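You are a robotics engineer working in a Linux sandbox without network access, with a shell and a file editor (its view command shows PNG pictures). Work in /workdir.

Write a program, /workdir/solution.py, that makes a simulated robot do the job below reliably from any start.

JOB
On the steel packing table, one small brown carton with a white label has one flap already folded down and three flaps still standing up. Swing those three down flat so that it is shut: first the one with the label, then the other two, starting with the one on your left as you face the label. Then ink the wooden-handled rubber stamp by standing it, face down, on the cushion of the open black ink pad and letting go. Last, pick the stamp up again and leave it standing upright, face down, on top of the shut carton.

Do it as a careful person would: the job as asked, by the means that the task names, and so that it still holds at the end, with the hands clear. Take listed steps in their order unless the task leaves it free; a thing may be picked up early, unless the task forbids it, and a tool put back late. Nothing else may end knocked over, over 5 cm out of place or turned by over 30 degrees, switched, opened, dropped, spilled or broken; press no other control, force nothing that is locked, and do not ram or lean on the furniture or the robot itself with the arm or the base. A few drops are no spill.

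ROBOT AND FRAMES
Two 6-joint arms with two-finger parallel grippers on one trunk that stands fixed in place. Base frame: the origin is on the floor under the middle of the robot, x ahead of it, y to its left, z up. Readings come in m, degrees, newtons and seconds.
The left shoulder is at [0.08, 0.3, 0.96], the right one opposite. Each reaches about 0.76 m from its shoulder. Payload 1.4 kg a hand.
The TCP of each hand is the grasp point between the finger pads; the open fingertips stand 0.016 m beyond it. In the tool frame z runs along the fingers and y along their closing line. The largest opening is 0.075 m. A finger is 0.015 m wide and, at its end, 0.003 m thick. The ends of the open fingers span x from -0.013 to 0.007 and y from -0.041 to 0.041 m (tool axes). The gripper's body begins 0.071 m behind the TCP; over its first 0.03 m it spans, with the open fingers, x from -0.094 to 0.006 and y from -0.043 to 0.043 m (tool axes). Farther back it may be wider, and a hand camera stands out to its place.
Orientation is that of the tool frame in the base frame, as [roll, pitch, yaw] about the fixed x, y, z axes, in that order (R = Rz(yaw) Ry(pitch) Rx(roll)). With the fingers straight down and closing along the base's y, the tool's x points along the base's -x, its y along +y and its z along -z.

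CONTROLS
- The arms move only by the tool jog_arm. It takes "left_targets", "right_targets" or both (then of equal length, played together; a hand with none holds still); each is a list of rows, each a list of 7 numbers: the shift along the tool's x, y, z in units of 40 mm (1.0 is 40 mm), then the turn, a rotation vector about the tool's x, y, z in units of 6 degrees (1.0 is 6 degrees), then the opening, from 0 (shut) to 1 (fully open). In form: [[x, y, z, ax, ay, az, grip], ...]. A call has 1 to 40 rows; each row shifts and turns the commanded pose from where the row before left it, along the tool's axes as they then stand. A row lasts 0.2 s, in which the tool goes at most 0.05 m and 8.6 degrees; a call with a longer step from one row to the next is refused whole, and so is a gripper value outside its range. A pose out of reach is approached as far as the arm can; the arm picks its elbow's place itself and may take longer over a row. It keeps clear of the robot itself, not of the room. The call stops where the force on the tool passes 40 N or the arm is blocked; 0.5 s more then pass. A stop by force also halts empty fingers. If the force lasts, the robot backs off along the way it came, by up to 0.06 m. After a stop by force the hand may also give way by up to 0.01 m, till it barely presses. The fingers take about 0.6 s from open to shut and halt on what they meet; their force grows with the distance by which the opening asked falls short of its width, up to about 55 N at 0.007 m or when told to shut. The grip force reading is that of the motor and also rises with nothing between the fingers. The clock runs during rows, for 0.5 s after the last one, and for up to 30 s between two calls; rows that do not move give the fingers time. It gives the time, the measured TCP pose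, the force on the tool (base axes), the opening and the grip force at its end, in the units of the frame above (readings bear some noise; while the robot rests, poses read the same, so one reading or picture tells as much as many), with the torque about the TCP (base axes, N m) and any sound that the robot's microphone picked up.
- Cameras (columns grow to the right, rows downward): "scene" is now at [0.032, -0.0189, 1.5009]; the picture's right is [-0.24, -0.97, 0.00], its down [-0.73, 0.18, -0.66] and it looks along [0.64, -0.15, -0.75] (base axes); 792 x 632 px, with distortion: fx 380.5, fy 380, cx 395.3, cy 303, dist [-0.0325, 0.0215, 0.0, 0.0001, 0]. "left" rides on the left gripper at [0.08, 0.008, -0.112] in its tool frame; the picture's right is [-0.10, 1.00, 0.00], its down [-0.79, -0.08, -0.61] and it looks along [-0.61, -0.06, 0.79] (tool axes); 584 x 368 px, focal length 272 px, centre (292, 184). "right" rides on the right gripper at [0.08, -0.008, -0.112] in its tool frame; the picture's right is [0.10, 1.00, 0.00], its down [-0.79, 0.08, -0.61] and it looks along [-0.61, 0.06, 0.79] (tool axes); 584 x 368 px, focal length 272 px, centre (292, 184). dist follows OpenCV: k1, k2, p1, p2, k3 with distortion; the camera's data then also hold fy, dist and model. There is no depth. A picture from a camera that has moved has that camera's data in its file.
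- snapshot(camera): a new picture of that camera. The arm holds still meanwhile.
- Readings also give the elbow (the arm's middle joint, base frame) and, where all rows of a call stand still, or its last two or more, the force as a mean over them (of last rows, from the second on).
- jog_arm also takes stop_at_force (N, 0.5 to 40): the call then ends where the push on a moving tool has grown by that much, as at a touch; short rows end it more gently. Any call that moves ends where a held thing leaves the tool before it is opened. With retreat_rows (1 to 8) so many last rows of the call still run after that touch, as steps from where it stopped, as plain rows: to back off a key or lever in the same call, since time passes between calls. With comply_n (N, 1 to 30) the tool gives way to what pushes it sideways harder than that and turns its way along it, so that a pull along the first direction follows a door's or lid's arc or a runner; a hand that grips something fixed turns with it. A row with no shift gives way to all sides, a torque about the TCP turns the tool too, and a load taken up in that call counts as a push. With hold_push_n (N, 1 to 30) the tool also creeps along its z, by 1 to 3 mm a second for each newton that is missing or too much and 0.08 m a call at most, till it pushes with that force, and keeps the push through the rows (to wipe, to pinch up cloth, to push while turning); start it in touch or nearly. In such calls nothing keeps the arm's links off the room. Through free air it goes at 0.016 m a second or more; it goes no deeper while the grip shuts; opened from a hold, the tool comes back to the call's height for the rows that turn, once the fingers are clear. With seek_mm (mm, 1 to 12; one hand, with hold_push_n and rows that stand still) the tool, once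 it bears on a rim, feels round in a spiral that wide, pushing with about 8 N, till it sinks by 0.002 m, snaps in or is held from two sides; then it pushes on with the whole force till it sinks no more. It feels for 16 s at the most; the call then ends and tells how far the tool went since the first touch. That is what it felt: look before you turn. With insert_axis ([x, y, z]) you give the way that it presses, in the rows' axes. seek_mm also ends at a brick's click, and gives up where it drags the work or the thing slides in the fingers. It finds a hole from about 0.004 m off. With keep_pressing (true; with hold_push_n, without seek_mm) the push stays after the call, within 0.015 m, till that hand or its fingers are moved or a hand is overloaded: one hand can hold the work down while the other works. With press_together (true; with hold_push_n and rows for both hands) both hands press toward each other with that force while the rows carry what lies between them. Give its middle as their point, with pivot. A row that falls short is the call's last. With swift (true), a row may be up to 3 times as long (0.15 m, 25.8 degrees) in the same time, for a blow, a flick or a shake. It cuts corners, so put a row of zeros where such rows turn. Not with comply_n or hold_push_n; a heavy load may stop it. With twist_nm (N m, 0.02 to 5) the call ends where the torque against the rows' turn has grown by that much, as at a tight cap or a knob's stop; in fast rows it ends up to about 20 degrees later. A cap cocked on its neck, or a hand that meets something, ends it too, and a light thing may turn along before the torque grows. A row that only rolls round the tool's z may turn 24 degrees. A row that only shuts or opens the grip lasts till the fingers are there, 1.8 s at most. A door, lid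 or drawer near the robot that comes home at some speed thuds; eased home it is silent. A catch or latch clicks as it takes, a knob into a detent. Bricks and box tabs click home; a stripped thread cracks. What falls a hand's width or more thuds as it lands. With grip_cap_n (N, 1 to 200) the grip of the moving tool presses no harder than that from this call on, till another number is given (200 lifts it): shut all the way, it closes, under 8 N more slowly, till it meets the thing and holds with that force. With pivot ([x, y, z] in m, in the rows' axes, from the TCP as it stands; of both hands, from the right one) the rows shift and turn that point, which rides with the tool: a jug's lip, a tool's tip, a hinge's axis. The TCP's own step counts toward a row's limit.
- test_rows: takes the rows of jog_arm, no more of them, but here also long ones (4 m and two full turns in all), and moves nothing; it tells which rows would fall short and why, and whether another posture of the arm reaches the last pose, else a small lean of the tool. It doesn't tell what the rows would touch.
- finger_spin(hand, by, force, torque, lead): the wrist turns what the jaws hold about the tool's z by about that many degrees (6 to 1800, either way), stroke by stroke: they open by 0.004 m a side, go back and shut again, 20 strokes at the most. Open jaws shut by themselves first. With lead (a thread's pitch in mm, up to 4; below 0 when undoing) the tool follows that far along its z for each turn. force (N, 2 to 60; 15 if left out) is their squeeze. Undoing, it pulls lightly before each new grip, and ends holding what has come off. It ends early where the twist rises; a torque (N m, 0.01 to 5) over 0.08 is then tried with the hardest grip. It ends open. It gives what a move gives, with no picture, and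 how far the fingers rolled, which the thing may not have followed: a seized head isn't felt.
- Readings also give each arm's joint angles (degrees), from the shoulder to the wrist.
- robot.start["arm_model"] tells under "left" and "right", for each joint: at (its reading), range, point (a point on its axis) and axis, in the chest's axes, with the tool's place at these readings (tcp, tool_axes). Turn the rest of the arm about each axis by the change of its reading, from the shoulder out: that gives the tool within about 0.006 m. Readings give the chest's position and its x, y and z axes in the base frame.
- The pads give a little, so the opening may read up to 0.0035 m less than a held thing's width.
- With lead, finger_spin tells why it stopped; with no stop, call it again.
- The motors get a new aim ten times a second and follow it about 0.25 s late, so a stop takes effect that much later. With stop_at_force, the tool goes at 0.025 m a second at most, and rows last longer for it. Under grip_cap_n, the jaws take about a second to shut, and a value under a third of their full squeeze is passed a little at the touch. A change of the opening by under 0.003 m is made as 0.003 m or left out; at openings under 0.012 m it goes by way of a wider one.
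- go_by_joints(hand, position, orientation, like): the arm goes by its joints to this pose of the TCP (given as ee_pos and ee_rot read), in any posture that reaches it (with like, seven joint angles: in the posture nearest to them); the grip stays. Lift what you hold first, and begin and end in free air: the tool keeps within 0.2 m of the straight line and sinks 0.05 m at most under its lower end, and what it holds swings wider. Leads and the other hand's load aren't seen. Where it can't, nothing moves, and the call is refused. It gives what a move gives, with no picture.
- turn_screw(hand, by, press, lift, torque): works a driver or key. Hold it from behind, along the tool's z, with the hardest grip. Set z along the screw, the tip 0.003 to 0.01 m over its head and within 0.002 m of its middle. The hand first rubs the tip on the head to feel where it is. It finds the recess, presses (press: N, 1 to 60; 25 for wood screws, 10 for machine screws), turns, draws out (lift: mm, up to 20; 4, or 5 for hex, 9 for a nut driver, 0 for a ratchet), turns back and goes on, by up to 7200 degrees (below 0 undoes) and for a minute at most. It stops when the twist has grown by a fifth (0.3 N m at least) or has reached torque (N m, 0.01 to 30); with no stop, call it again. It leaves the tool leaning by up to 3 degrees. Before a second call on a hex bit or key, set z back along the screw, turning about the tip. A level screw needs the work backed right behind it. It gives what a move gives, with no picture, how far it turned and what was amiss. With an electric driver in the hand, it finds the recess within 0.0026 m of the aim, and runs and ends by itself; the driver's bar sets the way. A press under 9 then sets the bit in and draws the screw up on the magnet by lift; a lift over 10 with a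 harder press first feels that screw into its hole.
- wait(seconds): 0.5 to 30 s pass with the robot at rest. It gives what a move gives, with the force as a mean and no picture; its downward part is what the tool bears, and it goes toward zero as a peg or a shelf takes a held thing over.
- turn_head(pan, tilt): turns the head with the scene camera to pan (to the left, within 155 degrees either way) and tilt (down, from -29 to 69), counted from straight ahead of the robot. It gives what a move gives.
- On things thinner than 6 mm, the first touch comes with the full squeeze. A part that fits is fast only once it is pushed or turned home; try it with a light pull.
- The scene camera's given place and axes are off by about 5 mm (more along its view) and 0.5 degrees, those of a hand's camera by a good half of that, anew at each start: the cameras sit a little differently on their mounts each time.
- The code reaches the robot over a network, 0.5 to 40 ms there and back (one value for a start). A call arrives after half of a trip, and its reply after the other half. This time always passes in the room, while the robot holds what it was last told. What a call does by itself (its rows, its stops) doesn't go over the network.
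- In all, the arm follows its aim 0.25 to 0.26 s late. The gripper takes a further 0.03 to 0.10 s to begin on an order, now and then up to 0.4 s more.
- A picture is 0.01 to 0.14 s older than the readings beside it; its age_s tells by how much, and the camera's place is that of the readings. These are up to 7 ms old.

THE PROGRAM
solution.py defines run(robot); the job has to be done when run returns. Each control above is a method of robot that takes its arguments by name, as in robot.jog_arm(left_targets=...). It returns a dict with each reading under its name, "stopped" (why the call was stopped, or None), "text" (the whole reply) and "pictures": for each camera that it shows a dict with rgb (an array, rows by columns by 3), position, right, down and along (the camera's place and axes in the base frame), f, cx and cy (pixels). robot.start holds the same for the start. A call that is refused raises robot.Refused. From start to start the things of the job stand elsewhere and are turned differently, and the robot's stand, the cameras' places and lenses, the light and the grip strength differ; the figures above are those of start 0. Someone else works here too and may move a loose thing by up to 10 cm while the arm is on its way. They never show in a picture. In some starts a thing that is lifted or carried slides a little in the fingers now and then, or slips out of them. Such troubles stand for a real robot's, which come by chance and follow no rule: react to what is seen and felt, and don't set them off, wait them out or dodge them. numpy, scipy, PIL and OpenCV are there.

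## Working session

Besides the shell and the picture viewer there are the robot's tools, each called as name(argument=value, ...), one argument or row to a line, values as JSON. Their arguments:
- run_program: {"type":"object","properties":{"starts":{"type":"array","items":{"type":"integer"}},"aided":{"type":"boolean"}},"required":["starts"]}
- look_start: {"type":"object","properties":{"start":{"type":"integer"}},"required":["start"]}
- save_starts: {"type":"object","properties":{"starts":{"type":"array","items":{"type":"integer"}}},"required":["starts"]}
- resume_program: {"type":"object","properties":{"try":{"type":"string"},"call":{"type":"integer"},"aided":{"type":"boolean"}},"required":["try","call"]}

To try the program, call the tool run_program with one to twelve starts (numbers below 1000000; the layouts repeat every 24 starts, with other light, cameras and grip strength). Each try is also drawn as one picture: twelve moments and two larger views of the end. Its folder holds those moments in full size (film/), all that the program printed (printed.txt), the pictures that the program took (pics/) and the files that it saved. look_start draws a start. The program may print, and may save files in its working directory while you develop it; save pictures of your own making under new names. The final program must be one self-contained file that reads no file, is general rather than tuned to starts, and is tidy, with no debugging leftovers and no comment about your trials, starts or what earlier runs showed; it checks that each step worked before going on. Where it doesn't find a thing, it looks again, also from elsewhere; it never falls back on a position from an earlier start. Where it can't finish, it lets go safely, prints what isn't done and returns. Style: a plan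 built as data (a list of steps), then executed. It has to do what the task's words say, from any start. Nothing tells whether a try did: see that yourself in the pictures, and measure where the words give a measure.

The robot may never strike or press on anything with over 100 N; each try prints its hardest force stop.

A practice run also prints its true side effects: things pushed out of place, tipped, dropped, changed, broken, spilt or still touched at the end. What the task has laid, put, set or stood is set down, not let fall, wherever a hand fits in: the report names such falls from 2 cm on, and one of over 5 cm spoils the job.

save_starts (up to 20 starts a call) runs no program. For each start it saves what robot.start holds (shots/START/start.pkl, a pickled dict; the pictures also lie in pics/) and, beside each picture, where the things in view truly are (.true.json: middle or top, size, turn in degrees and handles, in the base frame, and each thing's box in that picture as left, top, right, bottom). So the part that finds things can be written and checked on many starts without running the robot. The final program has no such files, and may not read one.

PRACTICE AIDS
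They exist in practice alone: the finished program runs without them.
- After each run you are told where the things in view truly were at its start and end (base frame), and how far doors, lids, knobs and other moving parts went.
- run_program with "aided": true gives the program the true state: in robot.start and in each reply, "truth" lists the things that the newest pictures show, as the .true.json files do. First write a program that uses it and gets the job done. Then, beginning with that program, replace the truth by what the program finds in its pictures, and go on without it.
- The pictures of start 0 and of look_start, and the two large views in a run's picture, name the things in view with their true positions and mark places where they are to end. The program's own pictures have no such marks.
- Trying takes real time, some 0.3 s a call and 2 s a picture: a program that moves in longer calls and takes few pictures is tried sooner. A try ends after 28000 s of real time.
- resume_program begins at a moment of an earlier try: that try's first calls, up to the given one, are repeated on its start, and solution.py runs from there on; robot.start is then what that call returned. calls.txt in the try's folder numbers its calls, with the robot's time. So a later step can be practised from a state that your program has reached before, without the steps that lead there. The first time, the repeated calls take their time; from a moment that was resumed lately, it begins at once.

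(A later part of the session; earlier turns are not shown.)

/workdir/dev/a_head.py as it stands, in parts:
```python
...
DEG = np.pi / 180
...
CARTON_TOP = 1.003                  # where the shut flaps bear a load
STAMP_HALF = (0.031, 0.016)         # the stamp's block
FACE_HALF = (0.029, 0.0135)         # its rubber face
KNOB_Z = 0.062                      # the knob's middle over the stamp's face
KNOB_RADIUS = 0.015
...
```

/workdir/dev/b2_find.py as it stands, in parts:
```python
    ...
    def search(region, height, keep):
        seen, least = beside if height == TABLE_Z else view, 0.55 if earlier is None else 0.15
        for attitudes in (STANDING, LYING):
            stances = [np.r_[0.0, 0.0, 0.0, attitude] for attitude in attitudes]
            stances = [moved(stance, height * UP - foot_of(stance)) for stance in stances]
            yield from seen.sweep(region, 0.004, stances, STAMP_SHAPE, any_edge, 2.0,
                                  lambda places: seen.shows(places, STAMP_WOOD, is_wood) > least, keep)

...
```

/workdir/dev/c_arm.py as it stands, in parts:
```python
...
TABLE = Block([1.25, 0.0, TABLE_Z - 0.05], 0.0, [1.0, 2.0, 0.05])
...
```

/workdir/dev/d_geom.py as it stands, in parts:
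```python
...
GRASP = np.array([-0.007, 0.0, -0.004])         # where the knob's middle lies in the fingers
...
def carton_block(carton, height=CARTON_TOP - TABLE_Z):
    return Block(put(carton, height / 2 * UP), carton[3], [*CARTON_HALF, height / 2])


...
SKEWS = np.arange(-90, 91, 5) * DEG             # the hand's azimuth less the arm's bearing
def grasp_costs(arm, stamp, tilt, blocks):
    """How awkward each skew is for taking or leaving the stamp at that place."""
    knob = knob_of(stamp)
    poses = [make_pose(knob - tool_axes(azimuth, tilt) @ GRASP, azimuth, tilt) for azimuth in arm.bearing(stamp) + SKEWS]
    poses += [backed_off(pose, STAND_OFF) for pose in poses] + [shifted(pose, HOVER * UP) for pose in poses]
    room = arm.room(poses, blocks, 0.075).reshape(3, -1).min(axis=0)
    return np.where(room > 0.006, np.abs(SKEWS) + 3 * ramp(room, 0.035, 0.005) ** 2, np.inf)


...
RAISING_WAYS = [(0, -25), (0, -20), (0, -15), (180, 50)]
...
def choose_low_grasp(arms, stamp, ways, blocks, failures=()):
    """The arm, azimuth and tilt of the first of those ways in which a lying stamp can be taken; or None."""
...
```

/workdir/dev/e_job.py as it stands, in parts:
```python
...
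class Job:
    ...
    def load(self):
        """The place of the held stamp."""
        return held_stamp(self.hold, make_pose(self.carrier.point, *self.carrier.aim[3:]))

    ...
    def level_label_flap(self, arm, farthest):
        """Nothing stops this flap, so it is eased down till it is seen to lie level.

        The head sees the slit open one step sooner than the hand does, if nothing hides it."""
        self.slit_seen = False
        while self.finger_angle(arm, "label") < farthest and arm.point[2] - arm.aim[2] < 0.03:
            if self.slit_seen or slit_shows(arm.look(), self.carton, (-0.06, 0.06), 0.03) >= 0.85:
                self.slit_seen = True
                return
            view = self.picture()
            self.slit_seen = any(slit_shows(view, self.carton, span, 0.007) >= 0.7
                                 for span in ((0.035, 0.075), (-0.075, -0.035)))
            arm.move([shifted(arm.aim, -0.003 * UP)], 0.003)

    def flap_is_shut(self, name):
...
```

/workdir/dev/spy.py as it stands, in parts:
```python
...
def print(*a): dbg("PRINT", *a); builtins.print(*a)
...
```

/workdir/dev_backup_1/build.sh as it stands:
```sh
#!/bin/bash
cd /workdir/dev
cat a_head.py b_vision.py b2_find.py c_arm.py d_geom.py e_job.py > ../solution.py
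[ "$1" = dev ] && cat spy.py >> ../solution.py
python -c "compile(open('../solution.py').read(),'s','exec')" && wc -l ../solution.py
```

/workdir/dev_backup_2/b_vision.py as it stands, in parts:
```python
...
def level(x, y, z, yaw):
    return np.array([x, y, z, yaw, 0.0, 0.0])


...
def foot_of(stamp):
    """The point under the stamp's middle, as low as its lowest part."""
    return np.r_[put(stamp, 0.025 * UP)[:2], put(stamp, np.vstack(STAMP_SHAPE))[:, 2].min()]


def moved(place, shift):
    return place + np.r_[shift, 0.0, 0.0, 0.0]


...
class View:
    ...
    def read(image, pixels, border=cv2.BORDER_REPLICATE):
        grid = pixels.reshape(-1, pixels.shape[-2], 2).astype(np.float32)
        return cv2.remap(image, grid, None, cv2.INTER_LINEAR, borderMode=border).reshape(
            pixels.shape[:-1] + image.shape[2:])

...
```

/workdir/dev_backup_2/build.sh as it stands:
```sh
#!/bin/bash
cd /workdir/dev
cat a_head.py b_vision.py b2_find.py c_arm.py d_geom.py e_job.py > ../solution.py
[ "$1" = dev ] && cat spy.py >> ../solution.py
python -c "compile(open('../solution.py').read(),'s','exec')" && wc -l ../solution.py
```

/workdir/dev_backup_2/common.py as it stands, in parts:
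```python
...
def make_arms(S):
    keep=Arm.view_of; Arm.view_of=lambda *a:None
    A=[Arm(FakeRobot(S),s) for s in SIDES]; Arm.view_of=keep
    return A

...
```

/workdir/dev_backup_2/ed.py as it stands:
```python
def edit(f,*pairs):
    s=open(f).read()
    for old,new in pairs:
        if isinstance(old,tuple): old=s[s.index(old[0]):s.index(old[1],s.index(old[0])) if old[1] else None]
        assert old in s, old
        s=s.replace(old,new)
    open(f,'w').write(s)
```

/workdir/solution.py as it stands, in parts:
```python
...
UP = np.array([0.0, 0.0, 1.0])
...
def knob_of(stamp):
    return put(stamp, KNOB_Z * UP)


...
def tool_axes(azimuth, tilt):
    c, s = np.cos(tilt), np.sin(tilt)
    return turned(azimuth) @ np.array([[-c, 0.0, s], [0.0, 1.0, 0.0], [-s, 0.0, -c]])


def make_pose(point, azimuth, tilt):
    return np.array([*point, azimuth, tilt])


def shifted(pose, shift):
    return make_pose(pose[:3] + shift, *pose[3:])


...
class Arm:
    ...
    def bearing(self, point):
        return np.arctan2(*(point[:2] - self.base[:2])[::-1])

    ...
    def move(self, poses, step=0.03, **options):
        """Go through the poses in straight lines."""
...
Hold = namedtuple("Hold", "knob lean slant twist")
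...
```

```bash
cd /workdir/dev; cut -c1-190 ../runs/027_start2/out.txt | grep -E "slit_shows|fit_about|choose_push" | head -30; echo; grep -E "find_stamp|low_grasp" ../runs/027_start7/out.txt | sed -n 4,8p | cut -c1-160
```

```text
  [7] choose_push label right -30 [28. 55.]
  [12] fit_about m 0.41 shift [23  2 -5] turn [3. 2. 0.]
  [15] slit_shows 0.60 (-0.06, 0.06) [68.0, -0.0, -1.0] finger [66]
  [16] slit_shows 0.00 (0.035, 0.075) [68.0, -0.0, -1.0]
  [16] slit_shows 0.30 (-0.075, -0.035) [68.0, -0.0, -1.0]
  [18] slit_shows 0.58 (-0.06, 0.06) [71.3, -0.0, -1.0] finger [69]
  [19] slit_shows 0.00 (0.035, 0.075) [71.3, -0.0, -1.0]
  [19] slit_shows 0.32 (-0.075, -0.035) [71.3, -0.0, -1.0]
  [21] slit_shows 0.62 (-0.06, 0.06) [76.1, -0.0, -1.0] finger [74]
  [22] slit_shows 0.08 (0.035, 0.075) [76.1, -0.0, -1.0]
  [22] slit_shows 0.24 (-0.075, -0.035) [76.1, -0.0, -1.0]
  [24] slit_shows 0.62 (-0.06, 0.06) [80.2, -0.0, -1.0] finger [78]
  [25] slit_shows 0.12 (0.035, 0.075) [80.2, -0.0, -1.0]
  [25] slit_shows 0.06 (-0.075, -0.035) [80.2, -0.0, -1.0]
  [27] slit_shows 0.66 (-0.06, 0.06) [82.9, -0.0, -1.0] finger [81]
  [28] slit_shows 0.12 (0.035, 0.075) [82.9, -0.0, -1.0]
  [28] slit_shows 0.12 (-0.075, -0.035) [82.9, -0.0, -1.0]
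  [30] slit_shows 0.66 (-0.06, 0.06) [87.8, -0.0, -1.0] finger [86]
  [31] slit_shows 0.14 (0.035, 0.075) [87.8, -0.0, -1.0]
  [31] slit_shows 0.10 (-0.075, -0.035) [87.8, -0.0, -1.0]
  [33] slit_shows 0.68 (-0.06, 0.06) [90.2, -0.0, -1.0] finger [88]
  [34] slit_shows 0.92 (0.035, 0.075) [90.2, -0.0, -1.0]
  [39] slit_shows 1.00 (-0.05, -0.015) [97.1, -0.0, -1.0]
  [40] choose_push left left 30 [-30.  60.]
  [60] slit_shows 0.00 (0.015, 0.05) [97.1, 90.1, -1.0]
  [61] choose_push right right -65 [24. 50.]
  [77] slit_shows 0.00 (-0.05, -0.015) [97.2, 90.2, 88.2]
  [84] fit_about m 0.60 shift [  4   7 -11] turn [-2.  4.  2.]
  [87] fit_about m 0.62 shift [1 1 2] turn [-2.  4.  1.]
  [89] fit_about m 0.62 shift [2 0 1] turn [-3.  4. -0.]

  [127] find_stamp LIES [344.   0.  90.] mid [0.74  0.434 0.816] err [ 4 10  0] true yaw 164.0 tilt 89 n=13 L0.58 L0.44 0.37 L0.34 0.32 0.28 margin -178 true ma
  [128] find_stamp LIES [344.   0.  90.] mid [0.74  0.434 0.816] err [ 4 10  0] true yaw 164.0 tilt 89 n=5 L0.58 L0.58 0.38 0.27 L0.26 margin -179 true margin -
  [128] choose_low_grasp NONE
  [128] choose_low_grasp NONE
  [129] find_stamp LIES [344.   0.  90.] mid [0.74  0.434 0.816] err [ 4 10  0] true yaw 164.0 tilt 89 n=17 L0.58 L0.58 L0.58 L0.44 0.37 0.37 margin -178 true m
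```

```bash
cd /workdir/dev; cat > t_slit.py <<'EOF'
import glob,re
for f in sorted(glob.glob('../runs/0*/out.txt')):
    rows=[]
    for l in open(f):
        m=re.search(r'slit_shows ([\d.]+) \(([-\d.]+), ([-\d.]+)\) \[([-\d.]+),',l)
        if m: rows.append((float(m[1]),float(m[2]),float(m[3]),float(m[4])))
    head=[r for r in rows if abs(r[1]-r[2])>0.039 and abs(r[1]-r[2])<0.041]
    if not head: continue
    yes=[r[3] for r in head if r[0]>=0.7]; no=[r[3] for r in head if not any(q[0]>=0.7 and q[3]==r[3] for q in head)]
    hand=[r[3] for r in rows if r[1]==-0.06 and r[0]>=0.85]
    print(f.split('/')[-2],'last no',max(no,default=None),'head yes',min(yes,default=None),'hand yes',min(hand,default=None),'end',rows[-1][3])
EOF
python t_slit.py
```

```text
016_start0 last no 89.4 head yes None hand yes 91.6 end 91.8
016_start19 last no 87.3 head yes 90.0 hand yes None end 91.7
016_start2 last no 89.6 head yes None hand yes 95.4 end 95.5
016_start9 last no 86.7 head yes None hand yes 90.8 end 90.9
017_start0 last no 88.3 head yes None hand yes 90.9 end 91.1
017_start2 last no 89.3 head yes None hand yes 92.4 end 92.5
017_start9 last no 89.9 head yes None hand yes 94.4 end 94.5
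021_start0 last no 89.0 head yes None hand yes 91.3 end 91.4
021_start12 last no 88.4 head yes None hand yes 93.6 end 93.8
021_start21 last no 88.0 head yes 90.1 hand yes None end 94.4
021_start5 last no 89.2 head yes None hand yes 90.9 end 91.0
022_start14 last no 89.0 head yes None hand yes 92.5 end 92.6
022_start19 last no 88.6 head yes None hand yes 91.2 end 91.3
022_start5 last no 87.7 head yes None hand yes 93.1 end 93.3
022_start8 last no 89.6 head yes None hand yes 91.7 end 91.9
026_start1 last no 89.8 head yes None hand yes 93.4 end 93.5
026_start16 last no 88.7 head yes None hand yes 91.8 end 92.0
026_start22 last no 87.3 head yes 89.8 hand yes None end 93.4
026_start3 last no 87.3 head yes None hand yes 92.0 end 92.5
026_start6 last no 88.3 head yes None hand yes 91.7 end 91.8
026_start9 last no 89.5 head yes None hand yes 94.2 end 94.3
027_start11 last no 88.7 head yes None hand yes 93.3 end 93.4
027_start18 last no 88.1 head yes None hand yes 94.0 end 94.2
027_start2 last no 87.8 head yes 90.2 hand yes None end 97.2
027_start7 last no 87.8 head yes None hand yes 93.4 end 93.5
```

```bash
cd /workdir/dev; cat > t_cov.py <<'EOF'
exec(open('common.py').read())
S=pickle.load(open('../shots/7/start.pkl','rb')); A=make_arms(S)
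carton=level(0.566,0.076,0.8,0.03); blocks=[TABLE,carton_block(carton)]
def ways(slants,tilts): return RAISING_WAYS+[(turn + side * slant, tilt) for slant in slants for tilt in tilts for turn in (0, 180) for side in (-1, 1)]
sets={'now':ways((0,15,30,45),(30,20,40,10,0,50)),'t60':ways((0,15,30,45),(30,20,40,10,0,50,60)),'t70':ways((0,15,30,45),(30,20,40,10,0,50,60,70)),'s55':ways((0,15,30,45,55),(30,20,40,10,0,50,60))}
for x in (0.55,0.62,0.68,0.74,0.78,0.82):
    out=[]
    for k,w in sets.items():
        n=0;N=0
        for yaw in np.arange(0,360,20)*DEG:
            for att in ((0,90*DEG),(106*DEG,0)):
                st=np.r_[0,0,0,yaw,att]; st=moved(st,np.array([x,0.38,0.8])-foot_of(st))
                n+=choose_low_grasp(A,st,w,blocks) is not None; N+=1
        out.append('%s %d/%d'%(k,n,N))
    print(x,out)
EOF
time python t_cov.py
```

```text
0.55 ['now 36/36', 't60 36/36', 't70 36/36', 's55 36/36']
0.62 ['now 36/36', 't60 36/36', 't70 36/36', 's55 36/36']
0.68 ['now 36/36', 't60 36/36', 't70 36/36', 's55 36/36']
0.74 ['now 13/36', 't60 13/36', 't70 13/36', 's55 14/36']
0.78 ['now 0/36', 't60 0/36', 't70 0/36', 's55 0/36']
0.82 ['now 0/36', 't60 0/36', 't70 0/36', 's55 0/36']
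real	2m4.327s
user	2m3.983s
sys	0m0.237s
```

```bash
cd /workdir/dev; cat > /tmp/e1.py <<'EOF'
import sys; sys.path.insert(0,'/workdir/dev')
from ed import edit
edit('e_job.py',
('''            arm.move([shifted(arm.aim, -0.003 * UP)], 0.003)
''','''            arm.move([shifted(arm.aim, -0.002 * UP)])
'''))
EOF
python /tmp/e1.py
./build.sh; cd /workdir; python - <<'EOF'
import ast,re,collections
src=open('solution.py').read(); t=ast.parse(src)
names=collections.Counter(re.findall(r'[A-Za-z_]\w*',src))
defs=set()
for n in ast.walk(t):
    if isinstance(n,(ast.FunctionDef,ast.ClassDef)): defs.add(n.name)
    if isinstance(n,ast.Name) and isinstance(n.ctx,ast.Store): defs.add(n.id)
    if isinstance(n,ast.Attribute) and isinstance(n.ctx,ast.Store): defs.add(n.attr)
    if isinstance(n,ast.alias): defs.add(n.asname or n.name)
    if isinstance(n,ast.arg): defs.add(n.arg)
print('once only:',[d for d in defs if names[d]<2])
print('long lines:',[(i+1,len(l)) for i,l in enumerate(src.split('\n')) if len(l)>120])
print('triple blank:',src.count('\n\n\n\n'),'trailing ws:',len(re.findall(r' +\n',src)))
print([l for l in src.split('\n') if re.search(r'open\(|pickle|truth|dbg|DROP|\btrial|\brun \d|start \d',l)])
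EOF
python -m pyflakes solution.py 2>&1 | head; grep -n "print(" solution.py
```

```text
1515 ../solution.py
once only: ['STAMP_HALF', 'run']
long lines: [(992, 121)]
triple blank: 0 trailing ws: 0
[]
python3.13: No module named pyflakes
1497:            print(f"{step.title}: {trouble}")
1504:        print(f"{step.title}: not yet done")
1513:            print("Not done:", "; ".join(step.title for step in PLAN[number:]))
1515:    print("The carton is shut and the inked stamp stands on it.")
```

```bash
cd /workdir/dev; sed -n 992p ../solution.py; cat > /tmp/e1.py <<'EOF'
import sys; sys.path.insert(0,'/workdir/dev')
from ed import edit
edit('a_head.py',
('''STAMP_HALF = (0.031, 0.016)         # the stamp's block
FACE_HALF = (0.029, 0.0135)         # its rubber face
''','''FACE_HALF = (0.029, 0.0135)         # the stamp's rubber face
'''))
edit('d_geom.py',
('''    knob = knob_of(stamp)
    poses = [make_pose(knob - tool_axes(azimuth, tilt) @ GRASP, azimuth, tilt) for azimuth in arm.bearing(stamp) + SKEWS]
''','''    knob, azimuths = knob_of(stamp), arm.bearing(stamp) + SKEWS
    poses = [make_pose(knob - tool_axes(azimuth, tilt) @ GRASP, azimuth, tilt) for azimuth in azimuths]
'''))
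EOF
python /tmp/e1.py; ./build.sh; cp ../solution.py final_v1.py; md5sum ../solution.py; tail -45 ../solution.py
```

```text
    poses = [make_pose(knob - tool_axes(azimuth, tilt) @ GRASP, azimuth, tilt) for azimuth in arm.bearing(stamp) + SKEWS]
1514 ../solution.py
6633ba4c5fcdb18e22a965653fcfe413  ../solution.py

    def stamp_is_on_carton(self):
        return (self.stamp_stands_free() and on_carton_level(self.stamp)
                and all(lies_over(corner, self.carton, CARTON_HALF) for corner in put(self.stamp, FACE)))


Step = namedtuple("Step", "title deed check details", defaults=[()])

PLAN = [
    Step("bring the arms out of the view", Job.clear_view, Job.carton_is_found),
    Step("shut the flap with the label", Job.fold, Job.flap_is_shut, ("label",)),
    Step("shut the left flap", Job.fold, Job.flap_is_shut, ("left",)),
    Step("shut the right flap", Job.fold, Job.flap_is_shut, ("right",)),
    Step("stand the stamp on the ink pad's cushion", Job.ink_stamp, Job.stamp_is_on_cushion),
    Step("stand the stamp on the carton", Job.stamp_carton, Job.stamp_is_on_carton),
]
GIVING_UP = Step("let go of the stamp", Job.put_stamp_back, lambda job: job.carrier is None)
ATTEMPTS = 10


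def carry_out(job, step):
    """Do a step and withdraw the hands till its check holds; False if it does not after all attempts."""
    def tried(action, *details):
        try:
            return action(job, *details)
        except (Trouble, job.robot.Refused) as trouble:
            print(f"{step.title}: {trouble}")
            return False

    for _ in range(ATTEMPTS):
        tried(step.deed, *step.details)
        if tried(Job.withdraw) and tried(step.check, *step.details):
            return True
        print(f"{step.title}: not yet done")
    return False


def run(robot):
    job = Job(robot)
    for number, step in enumerate(PLAN):
        if not carry_out(job, step):
            carry_out(job, GIVING_UP)
            print("Not done:", "; ".join(step.title for step in PLAN[number:]))
            return
    print("The carton is shut and the inked stamp stands on it.")
```

run_program(
  starts=[100002,213457,377790,451231,598764,662345,740018,905551],
)

```text
start 100002: the program ran to its end; ended at 343 s after 164 calls; force stops 0; side effects: none; picture: runs/028_start100002/film.png
truly, at the start (base frame, m): printed parcel carton front flap middle [0.518, -0.039, 1.048], turned to -1.7 degrees (shut 90.0, open -10.0); printed parcel carton left flap middle [0.612, 0.053, 1.049], turned to -0.0 degrees (shut 90.0, open -10.0); printed parcel carton right flap middle [0.62, -0.124, 1.049], turned to -1.0 degrees (shut 90.0, open -10.0); rubber stamp middle [0.563, 0.239, 0.839], turned 4.0 degrees; ink pad top [0.705, 0.315, 0.814], turned -35.0 degrees; printed parcel carton middle [0.616, -0.035, 0.901], turned -88.0 degrees; snack catalogue middle [0.504, 0.429, 0.802], turned -85.0 degrees; snack catalogue middle [0.504,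 0.432, 0.807], turned -87.0 degrees; snack catalogue middle [0.504, 0.435, 0.811], turned -88.0 degrees; ink pad middle [0.726, 0.345, 0.808], turned -35.0 degrees; long parcel carton left flap middle [0.482, -0.614, 1.049], turned to 1.4 degrees (shut 90.0, open -10.0); printed parcel carton back flap middle [0.663, -0.033, 0.999], turned to 90.0 degrees (shut 90.0, open -10.0); long parcel carton middle [0.489, -0.701, 0.901], turned -85.0 degrees
truly, at the end (base frame, m): printed parcel carton front flap middle [0.569, -0.037, 0.999], turned to 90.3 degrees (shut 90.0, open -10.0); printed parcel carton left flap middle [0.614, 0.006, 1.002], turned to 90.1 degrees (shut 90.0, open -10.0); printed parcel carton right flap middle [0.618, -0.076, 1.004], turned to 88.1 degrees (shut 90.0, open -10.0); rubber stamp middle [0.581, 0.019, 1.042], turned -69.0 degrees; ink pad top [0.705, 0.315, 0.814], turned -35.0 degrees; printed parcel carton middle [0.616, -0.035, 0.901], turned -88.0 degrees; long parcel carton front flap middle [0.379, -0.71, 1.047], turned to -10.0 degrees (shut 90.0, open -10.0); long parcel carton left flap middle [0.482, -0.614, 1.049], turned to 1.4 degrees (shut 90.0, open -10.0); long parcel carton middle [0.489, -0.701, 0.901], turned -85.0 degrees; snack catalogue middle [0.504, 0.435, 0.811], turned -88.0 degrees; snack catalogue middle [0.504, 0.432, 0.807], turned -87.0 degrees; snack catalogue middle [0.504, 0.429, 0.802], turned -85.0 degrees; chocolate bar middle [0.43, 0.79, 0.807], turned 0.0 degrees; long parcel carton back flap middle [0.598, -0.692, 1.048], turned to -7.0 degrees (shut 90.0, open -10.0); chocolate bar middle [0.43, 0.89, 0.807], turned 0.0 degrees
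truly, parts that move: printed parcel carton front flap turns from 90 (shut) to -10 (open) degrees: -1.7 at the start, -1.7 to 90.3 on the way, 90.3 at the end; printed parcel carton left flap turns from 90 (shut) to -10 (open) degrees: -0 at the start, -0 to 90.2 on the way, 90.1 at the end; printed parcel carton right flap turns from 90 (shut) to -10 (open) degrees: -1 at the start, -1 to 88.2 on the way, 88.1 at the end; long parcel carton left flap turns from 90 (shut) to -10 (open) degrees: 1.4 at the start, 1.4 to 1.4 on the way, 1.4 at the end; printed parcel carton back flap turns from 90 (shut) to -10 (open) degrees: 90 at the start, 90 to 90.3 on the way, 90.3 at the end; long parcel carton back flap turns from 90 (shut) to -10 (open) degrees: -7 at the start, -7 to -7 on the way, -7 at the end; rice cracker case front flap turns from 90 (shut) to -10 (open) degrees: 97.2 at the start, 97.2 to 97.2 on the way, 97.2 at the end; rice cracker case right flap turns from 90 (shut) to -10 (open) degrees: 26.9 at the start, 26.9 to 26.9 on the way, 26.9 at the end
The carton is shut and the inked stamp stands on it.

start 213457: the program ran to its end; ended at 417 s after 186 calls; force stops 0; side effects: none; picture: runs/028_start213457/film.png
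truly, at the start (base frame, m): printed parcel carton front flap middle [0.518, 0.087, 1.048], turned to -1.7 degrees (shut 90.0, open -10.0); printed parcel carton left flap middle [0.612, 0.179, 1.049], turned to -0.0 degrees (shut 90.0, open -10.0); printed parcel carton right flap middle [0.62, 0.002, 1.049], turned to -1.0 degrees (shut 90.0, open -10.0); rubber stamp middle [0.44, 0.295, 0.839], turned -151.0 degrees; ink pad top [0.635, 0.272, 0.814], turned -54.0 degrees; printed parcel carton middle [0.616, 0.091, 0.901], turned -88.0 degrees; ink pad middle [0.664, 0.293, 0.808], turned -54.0 degrees; snack catalogue middle [0.504, 0.555, 0.802], turned -85.0 degrees; snack catalogue middle [0.504, 0.558, 0.807], turned -87.0 degrees; snack catalogue middle [0.504, 0.561, 0.811], turned -88.0 degrees; printed parcel carton back flap middle [0.663, 0.093, 0.999], turned to 90.0 degrees (shut 90.0, open -10.0)
truly, at the end (base frame, m): printed parcel carton front flap middle [0.569, 0.089, 0.998], turned to 90.8 degrees (shut 90.0, open -10.0); printed parcel carton left flap middle [0.615, 0.132, 1.002], turned to 90.2 degrees (shut 90.0, open -10.0); printed parcel carton right flap middle [0.618, 0.05, 1.004], turned to 88.2 degrees (shut 90.0, open -10.0); rubber stamp middle [0.613, 0.143, 1.042], turned 118.0 degrees; ink pad top [0.635, 0.272, 0.814], turned -54.0 degrees; printed parcel carton middle [0.616, 0.091, 0.901], turned -88.0 degrees; long parcel carton front flap middle [0.479, -0.76, 1.047], turned to -10.0 degrees (shut 90.0, open -10.0); snack catalogue middle [0.504, 0.561, 0.811], turned -88.0 degrees; snack catalogue middle [0.504, 0.558, 0.807], turned -87.0 degrees; snack catalogue middle [0.504, 0.555, 0.802], turned -85.0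 degrees; long parcel carton left flap middle [0.582, -0.664, 1.049], turned to 1.4 degrees (shut 90.0, open -10.0); chocolate bar middle [0.53, 0.74, 0.807], turned 0.0 degrees
truly, parts that move: printed parcel carton front flap turns from 90 (shut) to -10 (open) degrees: -1.7 at the start, -1.7 to 90.8 on the way, 90.8 at the end; printed parcel carton left flap turns from 90 (shut) to -10 (open) degrees: -0 at the start, -0 to 90.2 on the way, 90.2 at the end; printed parcel carton right flap turns from 90 (shut) to -10 (open) degrees: -1 at the start, -1 to 88.2 on the way, 88.2 at the end; printed parcel carton back flap turns from 90 (shut) to -10 (open) degrees: 90 at the start, 90 to 90.3 on the way, 90.3 at the end; long parcel carton front flap turns from 90 (shut) to -10 (open) degrees: -10 at the start, -10 to -10 on the way, -10 at the end; long parcel carton left flap turns from 90 (shut) to -10 (open) degrees: 1.4 at the start, 1.4 to 1.4 on the way, 1.4 at the end; rice cracker case front flap turns from 90 (shut) to -10 (open) degrees: 97.2 at the start, 97.2 to 97.2 on the way, 97.2 at the end; half packed parcel carton left flap turns from 90 (shut) to -10 (open) degrees: -6.2 at the start, -6.2 to -6.2 on the way, -6.2 at the end
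stand the stamp on the ink pad's cushion: not yet done
The carton is shut and the inked stamp stands on it.

start 377790: the program ran to its end; ended at 333 s after 162 calls; force stops 0; side effects: none; picture: runs/028_start377790/film.png
truly, at the start (base frame, m): printed parcel carton front flap middle [0.485, 0.011, 1.048], turned to -1.7 degrees (shut 90.0, open -10.0); printed parcel carton left flap middle [0.579, 0.103, 1.049], turned to -0.0 degrees (shut 90.0, open -10.0); printed parcel carton right flap middle [0.587, -0.074, 1.049], turned to -1.0 degrees (shut 90.0, open -10.0); rubber stamp middle [0.531, 0.316, 0.839], turned -23.0 degrees; ink pad top [0.673, 0.268, 0.814], turned -72.0 degrees; printed parcel carton middle [0.583, 0.015, 0.901], turned -88.0 degrees; snack catalogue middle [0.471, 0.479, 0.802], turned -85.0 degrees; snack catalogue middle [0.471, 0.482, 0.807], turned -87.0 degrees; snack catalogue middle [0.471, 0.485, 0.811], turned -88.0 degrees; ink pad middle [0.708, 0.279, 0.808], turned -72.0 degrees; long parcel carton middle [0.489, -0.651, 0.901], turned -85.0 degrees; printed parcel carton back flap middle [0.63, 0.017, 0.999], turned to 90.0 degrees (shut 90.0, open -10.0)
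truly, at the end (base frame, m): printed parcel carton front flap middle [0.536, 0.013, 0.996], turned to 92.7 degrees (shut 90.0, open -10.0); printed parcel carton left flap middle [0.582, 0.056, 1.002], turned to 90.2 degrees (shut 90.0, open -10.0); printed parcel carton right flap middle [0.585, -0.026, 1.004], turned to 88.2 degrees (shut 90.0, open -10.0); rubber stamp middle [0.575, 0.064, 1.042], turned -85.0 degrees; ink pad top [0.673, 0.268, 0.814], turned -72.0 degrees; printed parcel carton middle [0.583, 0.015, 0.901], turned -88.0 degrees; long parcel carton front flap middle [0.379, -0.66, 1.047], turned to -10.0 degrees (shut 90.0, open -10.0); long parcel carton left flap middle [0.482, -0.564, 1.049], turned to 1.4 degrees (shut 90.0, open -10.0); long parcel carton middle [0.489, -0.651, 0.901], turned -85.0 degrees; snack catalogue middle [0.471, 0.485, 0.811], turned -88.0 degrees; snack catalogue middle [0.471, 0.482, 0.807], turned -87.0 degrees; snack catalogue middle [0.471, 0.479, 0.802], turned -85.0 degrees; long parcel carton back flap middle [0.598, -0.642, 1.048], turned to -7.0 degrees (shut 90.0, open -10.0); chocolate bar middle [0.43, 0.84, 0.807], turned 0.0 degrees
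truly, parts that move: printed parcel carton front flap turns from 90 (shut) to -10 (open) degrees: -1.7 at the start, -1.7 to 92.7 on the way, 92.7 at the end; printed parcel carton left flap turns from 90 (shut) to -10 (open) degrees: -0 at the start, -0 to 90.2 on the way, 90.2 at the end; printed parcel carton right flap turns from 90 (shut) to -10 (open) degrees: -1 at the start, -1 to 88.2 on the way, 88.2 at the end; printed parcel carton back flap turns from 90 (shut) to -10 (open) degrees: 90 at the start, 90 to 90.2 on the way, 90.2 at the end; long parcel carton left flap turns from 90 (shut) to -10 (open) degrees: 1.4 at the start, 1.4 to 1.4 on the way, 1.4 at the end; long parcel carton back flap turns from 90 (shut) to -10 (open) degrees: -7 at the start, -7 to -7 on the way, -7 at the end; rice cracker case front flap turns from 90 (shut) to -10 (open) degrees: 97.2 at the start, 97.2 to 97.2 on the way, 97.2 at the end; rice cracker case right flap turns from 90 (shut) to -10 (open) degrees: 26.9 at the start, 26.9 to 26.9 on the way, 26.9 at the end
The carton is shut and the inked stamp stands on it.

start 451231: the program ran to its end; ended at 329 s after 159 calls; force stops 0; side effects: none; picture: runs/028_start451231/film.png
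truly, at the start (base frame, m): printed parcel carton front flap middle [0.468, 0.072, 1.048], turned to -1.7 degrees (shut 90.0, open -10.0); printed parcel carton left flap middle [0.562, 0.164, 1.049], turned to -0.0 degrees (shut 90.0, open -10.0); printed parcel carton right flap middle [0.57, -0.013, 1.049], turned to -1.0 degrees (shut 90.0, open -10.0); rubber stamp middle [0.444, 0.384, 0.839], turned -94.0 degrees; ink pad top [0.575, 0.34, 0.814], turned -142.0 degrees; printed parcel carton middle [0.566, 0.076, 0.901], turned -88.0 degrees; ink pad middle [0.597, 0.312, 0.808], turned -142.0 degrees; snack catalogue middle [0.454, 0.541, 0.802], turned -85.0 degrees; snack catalogue middle [0.454, 0.544, 0.807], turned -87.0 degrees; snack catalogue middle [0.454, 0.547, 0.811], turned -88.0 degrees; printed parcel carton back flap middle [0.613, 0.078, 0.999], turned to 90.0 degrees (shut 90.0, open -10.0); long parcel carton left flap middle [0.532, -0.614, 1.049], turned to 1.4 degrees (shut 90.0, open -10.0); long parcel carton middle [0.539, -0.701, 0.901], turned -85.0 degrees
truly, at the end (base frame, m): printed parcel carton front flap middle [0.519, 0.074, 0.997], turned to 92.6 degrees (shut 90.0, open -10.0); printed parcel carton left flap middle [0.565, 0.117, 1.002], turned to 90.2 degrees (shut 90.0, open -10.0); printed parcel carton right flap middle [0.568, 0.035, 1.004], turned to 88.2 degrees (shut 90.0, open -10.0); rubber stamp middle [0.561, 0.125, 1.042], turned -165.0 degrees; ink pad top [0.575, 0.34, 0.814], turned -142.0 degrees; printed parcel carton middle [0.566, 0.076, 0.901], turned -88.0 degrees; long parcel carton front flap middle [0.429, -0.71, 1.047], turned to -10.0 degrees (shut 90.0, open -10.0); snack catalogue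 middle [0.454, 0.547, 0.811], turned -88.0 degrees; snack catalogue middle [0.454, 0.544, 0.807], turned -87.0 degrees; snack catalogue middle [0.454, 0.541, 0.802], turned -85.0 degrees; long parcel carton left flap middle [0.532, -0.614, 1.049], turned to 1.4 degrees (shut 90.0, open -10.0); long parcel carton middle [0.539, -0.701, 0.901], turned -85.0 degrees; chocolate bar middle [0.48, 0.79, 0.807], turned 0.0 degrees; long parcel carton right flap middle [0.547, -0.789, 1.049], turned to 0.0 degrees (shut 90.0, open -10.0)
truly, parts that move: printed parcel carton front flap turns from 90 (shut) to -10 (open) degrees: -1.7 at the start, -1.7 to 92.6 on the way, 92.6 at the end; printed parcel carton left flap turns from 90 (shut) to -10 (open) degrees: -0 at the start, -0 to 90.2 on the way, 90.2 at the end; printed parcel carton right flap turns from 90 (shut) to -10 (open) degrees: -1 at the start, -1 to 88.2 on the way, 88.2 at the end; printed parcel carton back flap turns from 90 (shut) to -10 (open) degrees: 90 at the start, 90 to 90.2 on the way, 90.2 at the end; long parcel carton left flap turns from 90 (shut) to -10 (open) degrees: 1.4 at the start, 1.4 to 1.4 on the way, 1.4 at the end; long parcel carton front flap turns from 90 (shut) to -10 (open) degrees: -10 at the start, -10 to -10 on the way, -10 at the end; long parcel carton right flap turns from 90 (shut) to -10 (open) degrees: 0 at the start, 0 to 0 on the way, 0 at the end; rice cracker case front flap turns from 90 (shut) to -10 (open) degrees: 97.2 at the start, 97.2 to 97.2 on the way, 97.2 at the end
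The carton is shut and the inked stamp stands on it.

start 598764: the program ran to its end; ended at 345 s after 170 calls; force stops 0; side effects: none; picture: runs/028_start598764/film.png
truly, at the start (base frame, m): printed parcel carton front flap middle [0.518, -0.006, 1.048], turned to -1.7 degrees (shut 90.0, open -10.0); printed parcel carton left flap middle [0.612, 0.086, 1.049], turned to -0.0 degrees (shut 90.0, open -10.0); printed parcel carton right flap middle [0.62, -0.091, 1.049], turned to -1.0 degrees (shut 90.0, open -10.0); rubber stamp middle [0.467, 0.294, 0.839], turned -6.0 degrees; ink pad top [0.627, 0.175, 0.814], turned -38.0 degrees; printed parcel carton middle [0.616, -0.002, 0.901], turned -88.0 degrees; snack catalogue middle [0.504, 0.462, 0.802], turned -85.0 degrees; snack catalogue middle [0.504, 0.465, 0.807], turned -87.0 degrees; snack catalogue middle [0.504, 0.468, 0.811], turned -88.0 degrees; ink pad middle [0.649, 0.203, 0.808], turned -38.0 degrees; long parcel carton left flap middle [0.582, -0.614, 1.049], turned to 1.4 degrees (shut 90.0, open -10.0); printed parcel carton back flap middle [0.663, 0.0, 0.999], turned to 90.0 degrees (shut 90.0, open -10.0); long parcel carton middle [0.589, -0.701, 0.901], turned -85.0 degrees
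truly, at the end (base frame, m): printed parcel carton front flap middle [0.569, -0.004, 0.997], turned to 91.8 degrees (shut 90.0, open -10.0); printed parcel carton left flap middle [0.614, 0.039, 1.002], turned to 90.2 degrees (shut 90.0, open -10.0); printed parcel carton right flap middle [0.618, -0.043, 1.003], turned to 88.2 degrees (shut 90.0, open -10.0); rubber stamp middle [0.585, 0.041, 1.042], turned -52.0 degrees; ink pad top [0.627, 0.175, 0.814], turned -38.0 degrees; printed parcel carton middle [0.616, -0.002, 0.901], turned -88.0 degrees; long parcel carton front flap middle [0.479, -0.71, 1.047], turned to -10.0 degrees (shut 90.0, open -10.0); snack catalogue middle [0.504, 0.468, 0.811], turned -88.0 degrees; snack catalogue middle [0.504, 0.465, 0.807], turned -87.0 degrees; snack catalogue middle [0.504, 0.462, 0.802], turned -85.0 degrees; long parcel carton left flap middle [0.582, -0.614, 1.049], turned to 1.4 degrees (shut 90.0, open -10.0); long parcel carton middle [0.589, -0.701, 0.901], turned -85.0 degrees
truly, parts that move: printed parcel carton front flap turns from 90 (shut) to -10 (open) degrees: -1.7 at the start, -1.7 to 91.8 on the way, 91.8 at the end; printed parcel carton left flap turns from 90 (shut) to -10 (open) degrees: -0 at the start, -0 to 90.2 on the way, 90.2 at the end; printed parcel carton right flap turns from 90 (shut) to -10 (open) degrees: -1 at the start, -1 to 88.2 on the way, 88.2 at the end; long parcel carton left flap turns from 90 (shut) to -10 (open) degrees: 1.4 at the start, 1.4 to 1.4 on the way, 1.4 at the end; printed parcel carton back flap turns from 90 (shut) to -10 (open) degrees: 90 at the start, 90 to 90.3 on the way, 90.3 at the end; long parcel carton front flap turns from 90 (shut) to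 -10 (open) degrees: -10 at the start, -10 to -10 on the way, -10 at the end; rice cracker case front flap turns from 90 (shut) to -10 (open) degrees: 97.2 at the start, 97.2 to 97.2 on the way, 97.2 at the end
The carton is shut and the inked stamp stands on it.

start 662345: the program ran to its end; ended at 339 s after 150 calls; force stops 0; side effects: none; picture: runs/028_start662345/film.png
truly, at the start (base frame, m): printed parcel carton front flap middle [0.468, 0.094, 1.048], turned to -1.7 degrees (shut 90.0, open -10.0); printed parcel carton left flap middle [0.562, 0.186, 1.049], turned to -0.0 degrees (shut 90.0, open -10.0); printed parcel carton right flap middle [0.57, 0.009, 1.049], turned to -1.0 degrees (shut 90.0, open -10.0); rubber stamp middle [0.571, 0.319, 0.839], turned 148.0 degrees; ink pad top [0.695, 0.361, 0.814], turned -84.0 degrees; printed parcel carton middle [0.566, 0.098, 0.901], turned -88.0 degrees; snack catalogue middle [0.454, 0.563, 0.802], turned -85.0 degrees; snack catalogue middle [0.454, 0.566, 0.807], turned -87.0 degrees; snack catalogue middle [0.454, 0.569, 0.811], turned -88.0 degrees; printed parcel carton back flap middle [0.613, 0.1, 0.999], turned to 90.0 degrees (shut 90.0, open -10.0); ink pad middle [0.731, 0.365, 0.808], turned -84.0 degrees
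truly, at the end (base frame, m): printed parcel carton front flap middle [0.519, 0.096, 0.996], turned to 92.7 degrees (shut 90.0, open -10.0); printed parcel carton left flap middle [0.565, 0.139, 1.002], turned to 90.2 degrees (shut 90.0, open -10.0); printed parcel carton right flap middle [0.568, 0.057, 1.003], turned to 88.2 degrees (shut 90.0, open -10.0); rubber stamp middle [0.56, 0.146, 1.042], turned 79.0 degrees; ink pad top [0.695, 0.361, 0.814], turned -84.0 degrees; printed parcel carton middle [0.566, 0.098, 0.901], turned -88.0 degrees; long parcel carton front flap middle [0.429, -0.76, 1.047], turned to -10.0 degrees (shut 90.0, open -10.0); snack catalogue middle [0.454, 0.569, 0.811], turned -88.0 degrees; snack catalogue middle [0.454, 0.566, 0.807], turned -87.0 degrees; snack catalogue middle [0.454, 0.563, 0.802], turned -85.0 degrees; long parcel carton left flap middle [0.532, -0.664, 1.049], turned to 1.4 degrees (shut 90.0, open -10.0); long parcel carton middle [0.539, -0.751, 0.901], turned -85.0 degrees; chocolate bar middle [0.48, 0.74, 0.807], turned 0.0 degrees
truly, parts that move: printed parcel carton front flap turns from 90 (shut) to -10 (open) degrees: -1.7 at the start, -1.7 to 92.7 on the way, 92.7 at the end; printed parcel carton left flap turns from 90 (shut) to -10 (open) degrees: -0 at the start, -0 to 90.2 on the way, 90.2 at the end; printed parcel carton right flap turns from 90 (shut) to -10 (open) degrees: -1 at the start, -1 to 88.2 on the way, 88.2 at the end; printed parcel carton back flap turns from 90 (shut) to -10 (open) degrees: 90 at the start, 90 to 90.2 on the way, 90.2 at the end; long parcel carton left flap turns from 90 (shut) to -10 (open) degrees: 1.4 at the start, 1.4 to 1.4 on the way, 1.4 at the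 end; rice cracker case front flap turns from 90 (shut) to -10 (open) degrees: 97.2 at the start, 97.2 to 97.2 on the way, 97.2 at the end; half packed parcel carton left flap turns from 90 (shut) to -10 (open) degrees: -6.2 at the start, -6.2 to -6.2 on the way, -6.2 at the end; half packed parcel carton front flap turns from 90 (shut) to -10 (open) degrees: -2.2 at the start, -2.2 to -2.2 on the way, -2.2 at the end
The carton is shut and the inked stamp stands on it.

start 740018: the program ran to its end; ended at 359 s after 182 calls; force stops 0; side effects: none; picture: runs/028_start740018/film.png
truly, at the start (base frame, m): printed parcel carton front flap middle [0.558, -0.039, 1.048], turned to -1.7 degrees (shut 90.0, open -10.0); printed parcel carton left flap middle [0.652, 0.053, 1.049], turned to -0.0 degrees (shut 90.0, open -10.0); printed parcel carton right flap middle [0.66, -0.124, 1.049], turned to -1.0 degrees (shut 90.0, open -10.0); rubber stamp middle [0.591, 0.118, 0.839], turned -137.0 degrees; ink pad top [0.753, 0.263, 0.814], turned -101.0 degrees; printed parcel carton middle [0.656, -0.035, 0.901], turned -88.0 degrees; snack catalogue middle [0.544, 0.429, 0.802], turned -85.0 degrees; snack catalogue middle [0.544, 0.432, 0.807], turned -87.0 degrees; snack catalogue middle [0.544, 0.435, 0.811], turned -88.0 degrees; ink pad middle [0.789, 0.256, 0.808], turned -101.0 degrees; printed parcel carton back flap middle [0.703, -0.033, 0.999], turned to 90.0 degrees (shut 90.0, open -10.0); long parcel carton middle [0.539, -0.701, 0.901], turned -85.0 degrees
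truly, at the end (base frame, m): printed parcel carton front flap middle [0.609, -0.037, 0.998], turned to 90.6 degrees (shut 90.0, open -10.0); printed parcel carton left flap middle [0.654, 0.006, 1.002], turned to 90.2 degrees (shut 90.0, open -10.0); printed parcel carton right flap middle [0.658, -0.076, 1.004], turned to 88.1 degrees (shut 90.0, open -10.0); rubber stamp middle [0.631, 0.005, 1.042], turned -125.0 degrees; ink pad top [0.753, 0.263, 0.814], turned -101.0 degrees; printed parcel carton middle [0.656, -0.035, 0.901], turned -88.0 degrees; long parcel carton front flap middle [0.429, -0.71, 1.047], turned to -10.0 degrees (shut 90.0, open -10.0); long parcel carton left flap middle [0.532, -0.614, 1.049], turned to 1.4 degrees (shut 90.0, open -10.0); long parcel carton middle [0.539, -0.701, 0.901], turned -85.0 degrees; snack catalogue middle [0.544, 0.435, 0.811], turned -88.0 degrees; snack catalogue middle [0.544, 0.432, 0.807], turned -87.0 degrees; snack catalogue middle [0.544, 0.429, 0.802], turned -85.0 degrees; chocolate bar middle [0.48, 0.79, 0.807], turned 0.0 degrees
truly, parts that move: printed parcel carton front flap turns from 90 (shut) to -10 (open) degrees: -1.7 at the start, -1.7 to 90.6 on the way, 90.6 at the end; printed parcel carton left flap turns from 90 (shut) to -10 (open) degrees: -0 at the start, -0 to 90.2 on the way, 90.2 at the end; printed parcel carton right flap turns from 90 (shut) to -10 (open) degrees: -1 at the start, -1 to 88.2 on the way, 88.1 at the end; printed parcel carton back flap turns from 90 (shut) to -10 (open) degrees: 90 at the start, 90 to 90.2 on the way, 90.2 at the end; long parcel carton left flap turns from 90 (shut) to -10 (open) degrees: 1.4 at the start, 1.4 to 1.4 on the way, 1.4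 at the end; rice cracker case front flap turns from 90 (shut) to -10 (open) degrees: 97.2 at the start, 97.2 to 97.2 on the way, 97.2 at the end; rice cracker case right flap turns from 90 (shut) to -10 (open) degrees: 26.9 at the start, 26.9 to 26.9 on the way, 26.9 at the end; rice cracker case left flap turns from 90 (shut) to -10 (open) degrees: -43.9 at the start, -43.9 to -43.9 on the way, -43.9 at the end
The carton is shut and the inked stamp stands on it.

start 905551: the program ran to its end; ended at 333 s after 157 calls; force stops 0; side effects: none; picture: runs/028_start905551/film.png
truly, at the start (base frame, m): printed parcel carton front flap middle [0.468, 0.072, 1.048], turned to -1.7 degrees (shut 90.0, open -10.0); printed parcel carton left flap middle [0.562, 0.164, 1.049], turned to -0.0 degrees (shut 90.0, open -10.0); printed parcel carton right flap middle [0.57, -0.013, 1.049], turned to -1.0 degrees (shut 90.0, open -10.0); rubber stamp middle [0.444, 0.384, 0.839], turned -94.0 degrees; ink pad top [0.575, 0.34, 0.814], turned -142.0 degrees; printed parcel carton middle [0.566, 0.076, 0.901], turned -88.0 degrees; ink pad middle [0.597, 0.312, 0.808], turned -142.0 degrees; snack catalogue middle [0.454, 0.541, 0.802], turned -85.0 degrees; snack catalogue middle [0.454, 0.544, 0.807], turned -87.0 degrees; snack catalogue middle [0.454, 0.547, 0.811], turned -88.0 degrees; printed parcel carton back flap middle [0.613, 0.078, 0.999], turned to 90.0 degrees (shut 90.0, open -10.0); long parcel carton middle [0.539, -0.701, 0.901], turned -85.0 degrees
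truly, at the end (base frame, m): printed parcel carton front flap middle [0.519, 0.074, 0.996], turned to 93.2 degrees (shut 90.0, open -10.0); printed parcel carton left flap middle [0.565, 0.117, 1.002], turned to 90.2 degrees (shut 90.0, open -10.0); printed parcel carton right flap middle [0.568, 0.035, 1.003], turned to 88.2 degrees (shut 90.0, open -10.0); rubber stamp middle [0.565, 0.124, 1.042], turned -163.0 degrees; ink pad top [0.575, 0.34, 0.814], turned -142.0 degrees; printed parcel carton middle [0.566, 0.076, 0.901], turned -88.0 degrees; long parcel carton front flap middle [0.429, -0.71, 1.047], turned to -10.0 degrees (shut 90.0, open -10.0); snack catalogue middle [0.454, 0.547, 0.811], turned -88.0 degrees; snack catalogue middle [0.454, 0.544, 0.807], turned -87.0 degrees; snack catalogue middle [0.454, 0.541, 0.802], turned -85.0 degrees; long parcel carton left flap middle [0.532, -0.614, 1.049], turned to 1.4 degrees (shut 90.0, open -10.0); long parcel carton middle [0.539, -0.701, 0.901], turned -85.0 degrees; chocolate bar middle [0.48, 0.79, 0.807], turned 0.0 degrees; long parcel carton right flap middle [0.547, -0.789, 1.049], turned to 0.0 degrees (shut 90.0, open -10.0)
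truly, parts that move: printed parcel carton front flap turns from 90 (shut) to -10 (open) degrees: -1.7 at the start, -1.7 to 93.2 on the way, 93.2 at the end; printed parcel carton left flap turns from 90 (shut) to -10 (open) degrees: -0 at the start, -0 to 90.2 on the way, 90.2 at the end; printed parcel carton right flap turns from 90 (shut) to -10 (open) degrees: -1 at the start, -1 to 88.2 on the way, 88.2 at the end; printed parcel carton back flap turns from 90 (shut) to -10 (open) degrees: 90 at the start, 90 to 90.2 on the way, 90.2 at the end; long parcel carton front flap turns from 90 (shut) to -10 (open) degrees: -10 at the start, -10 to -10 on the way, -10 at the end; long parcel carton left flap turns from 90 (shut) to -10 (open) degrees: 1.4 at the start, 1.4 to 1.4 on the way, 1.4 at the end; long parcel carton right flap turns from 90 (shut) to -10 (open) degrees: 0 at the start, 0 to 0 on the way, 0 at the end; rice cracker case front flap turns from 90 (shut) to -10 (open) degrees: 97.2 at the start, 97.2 to 97.2 on the way, 97.2 at the end
The carton is shut and the inked stamp stands on it.
```

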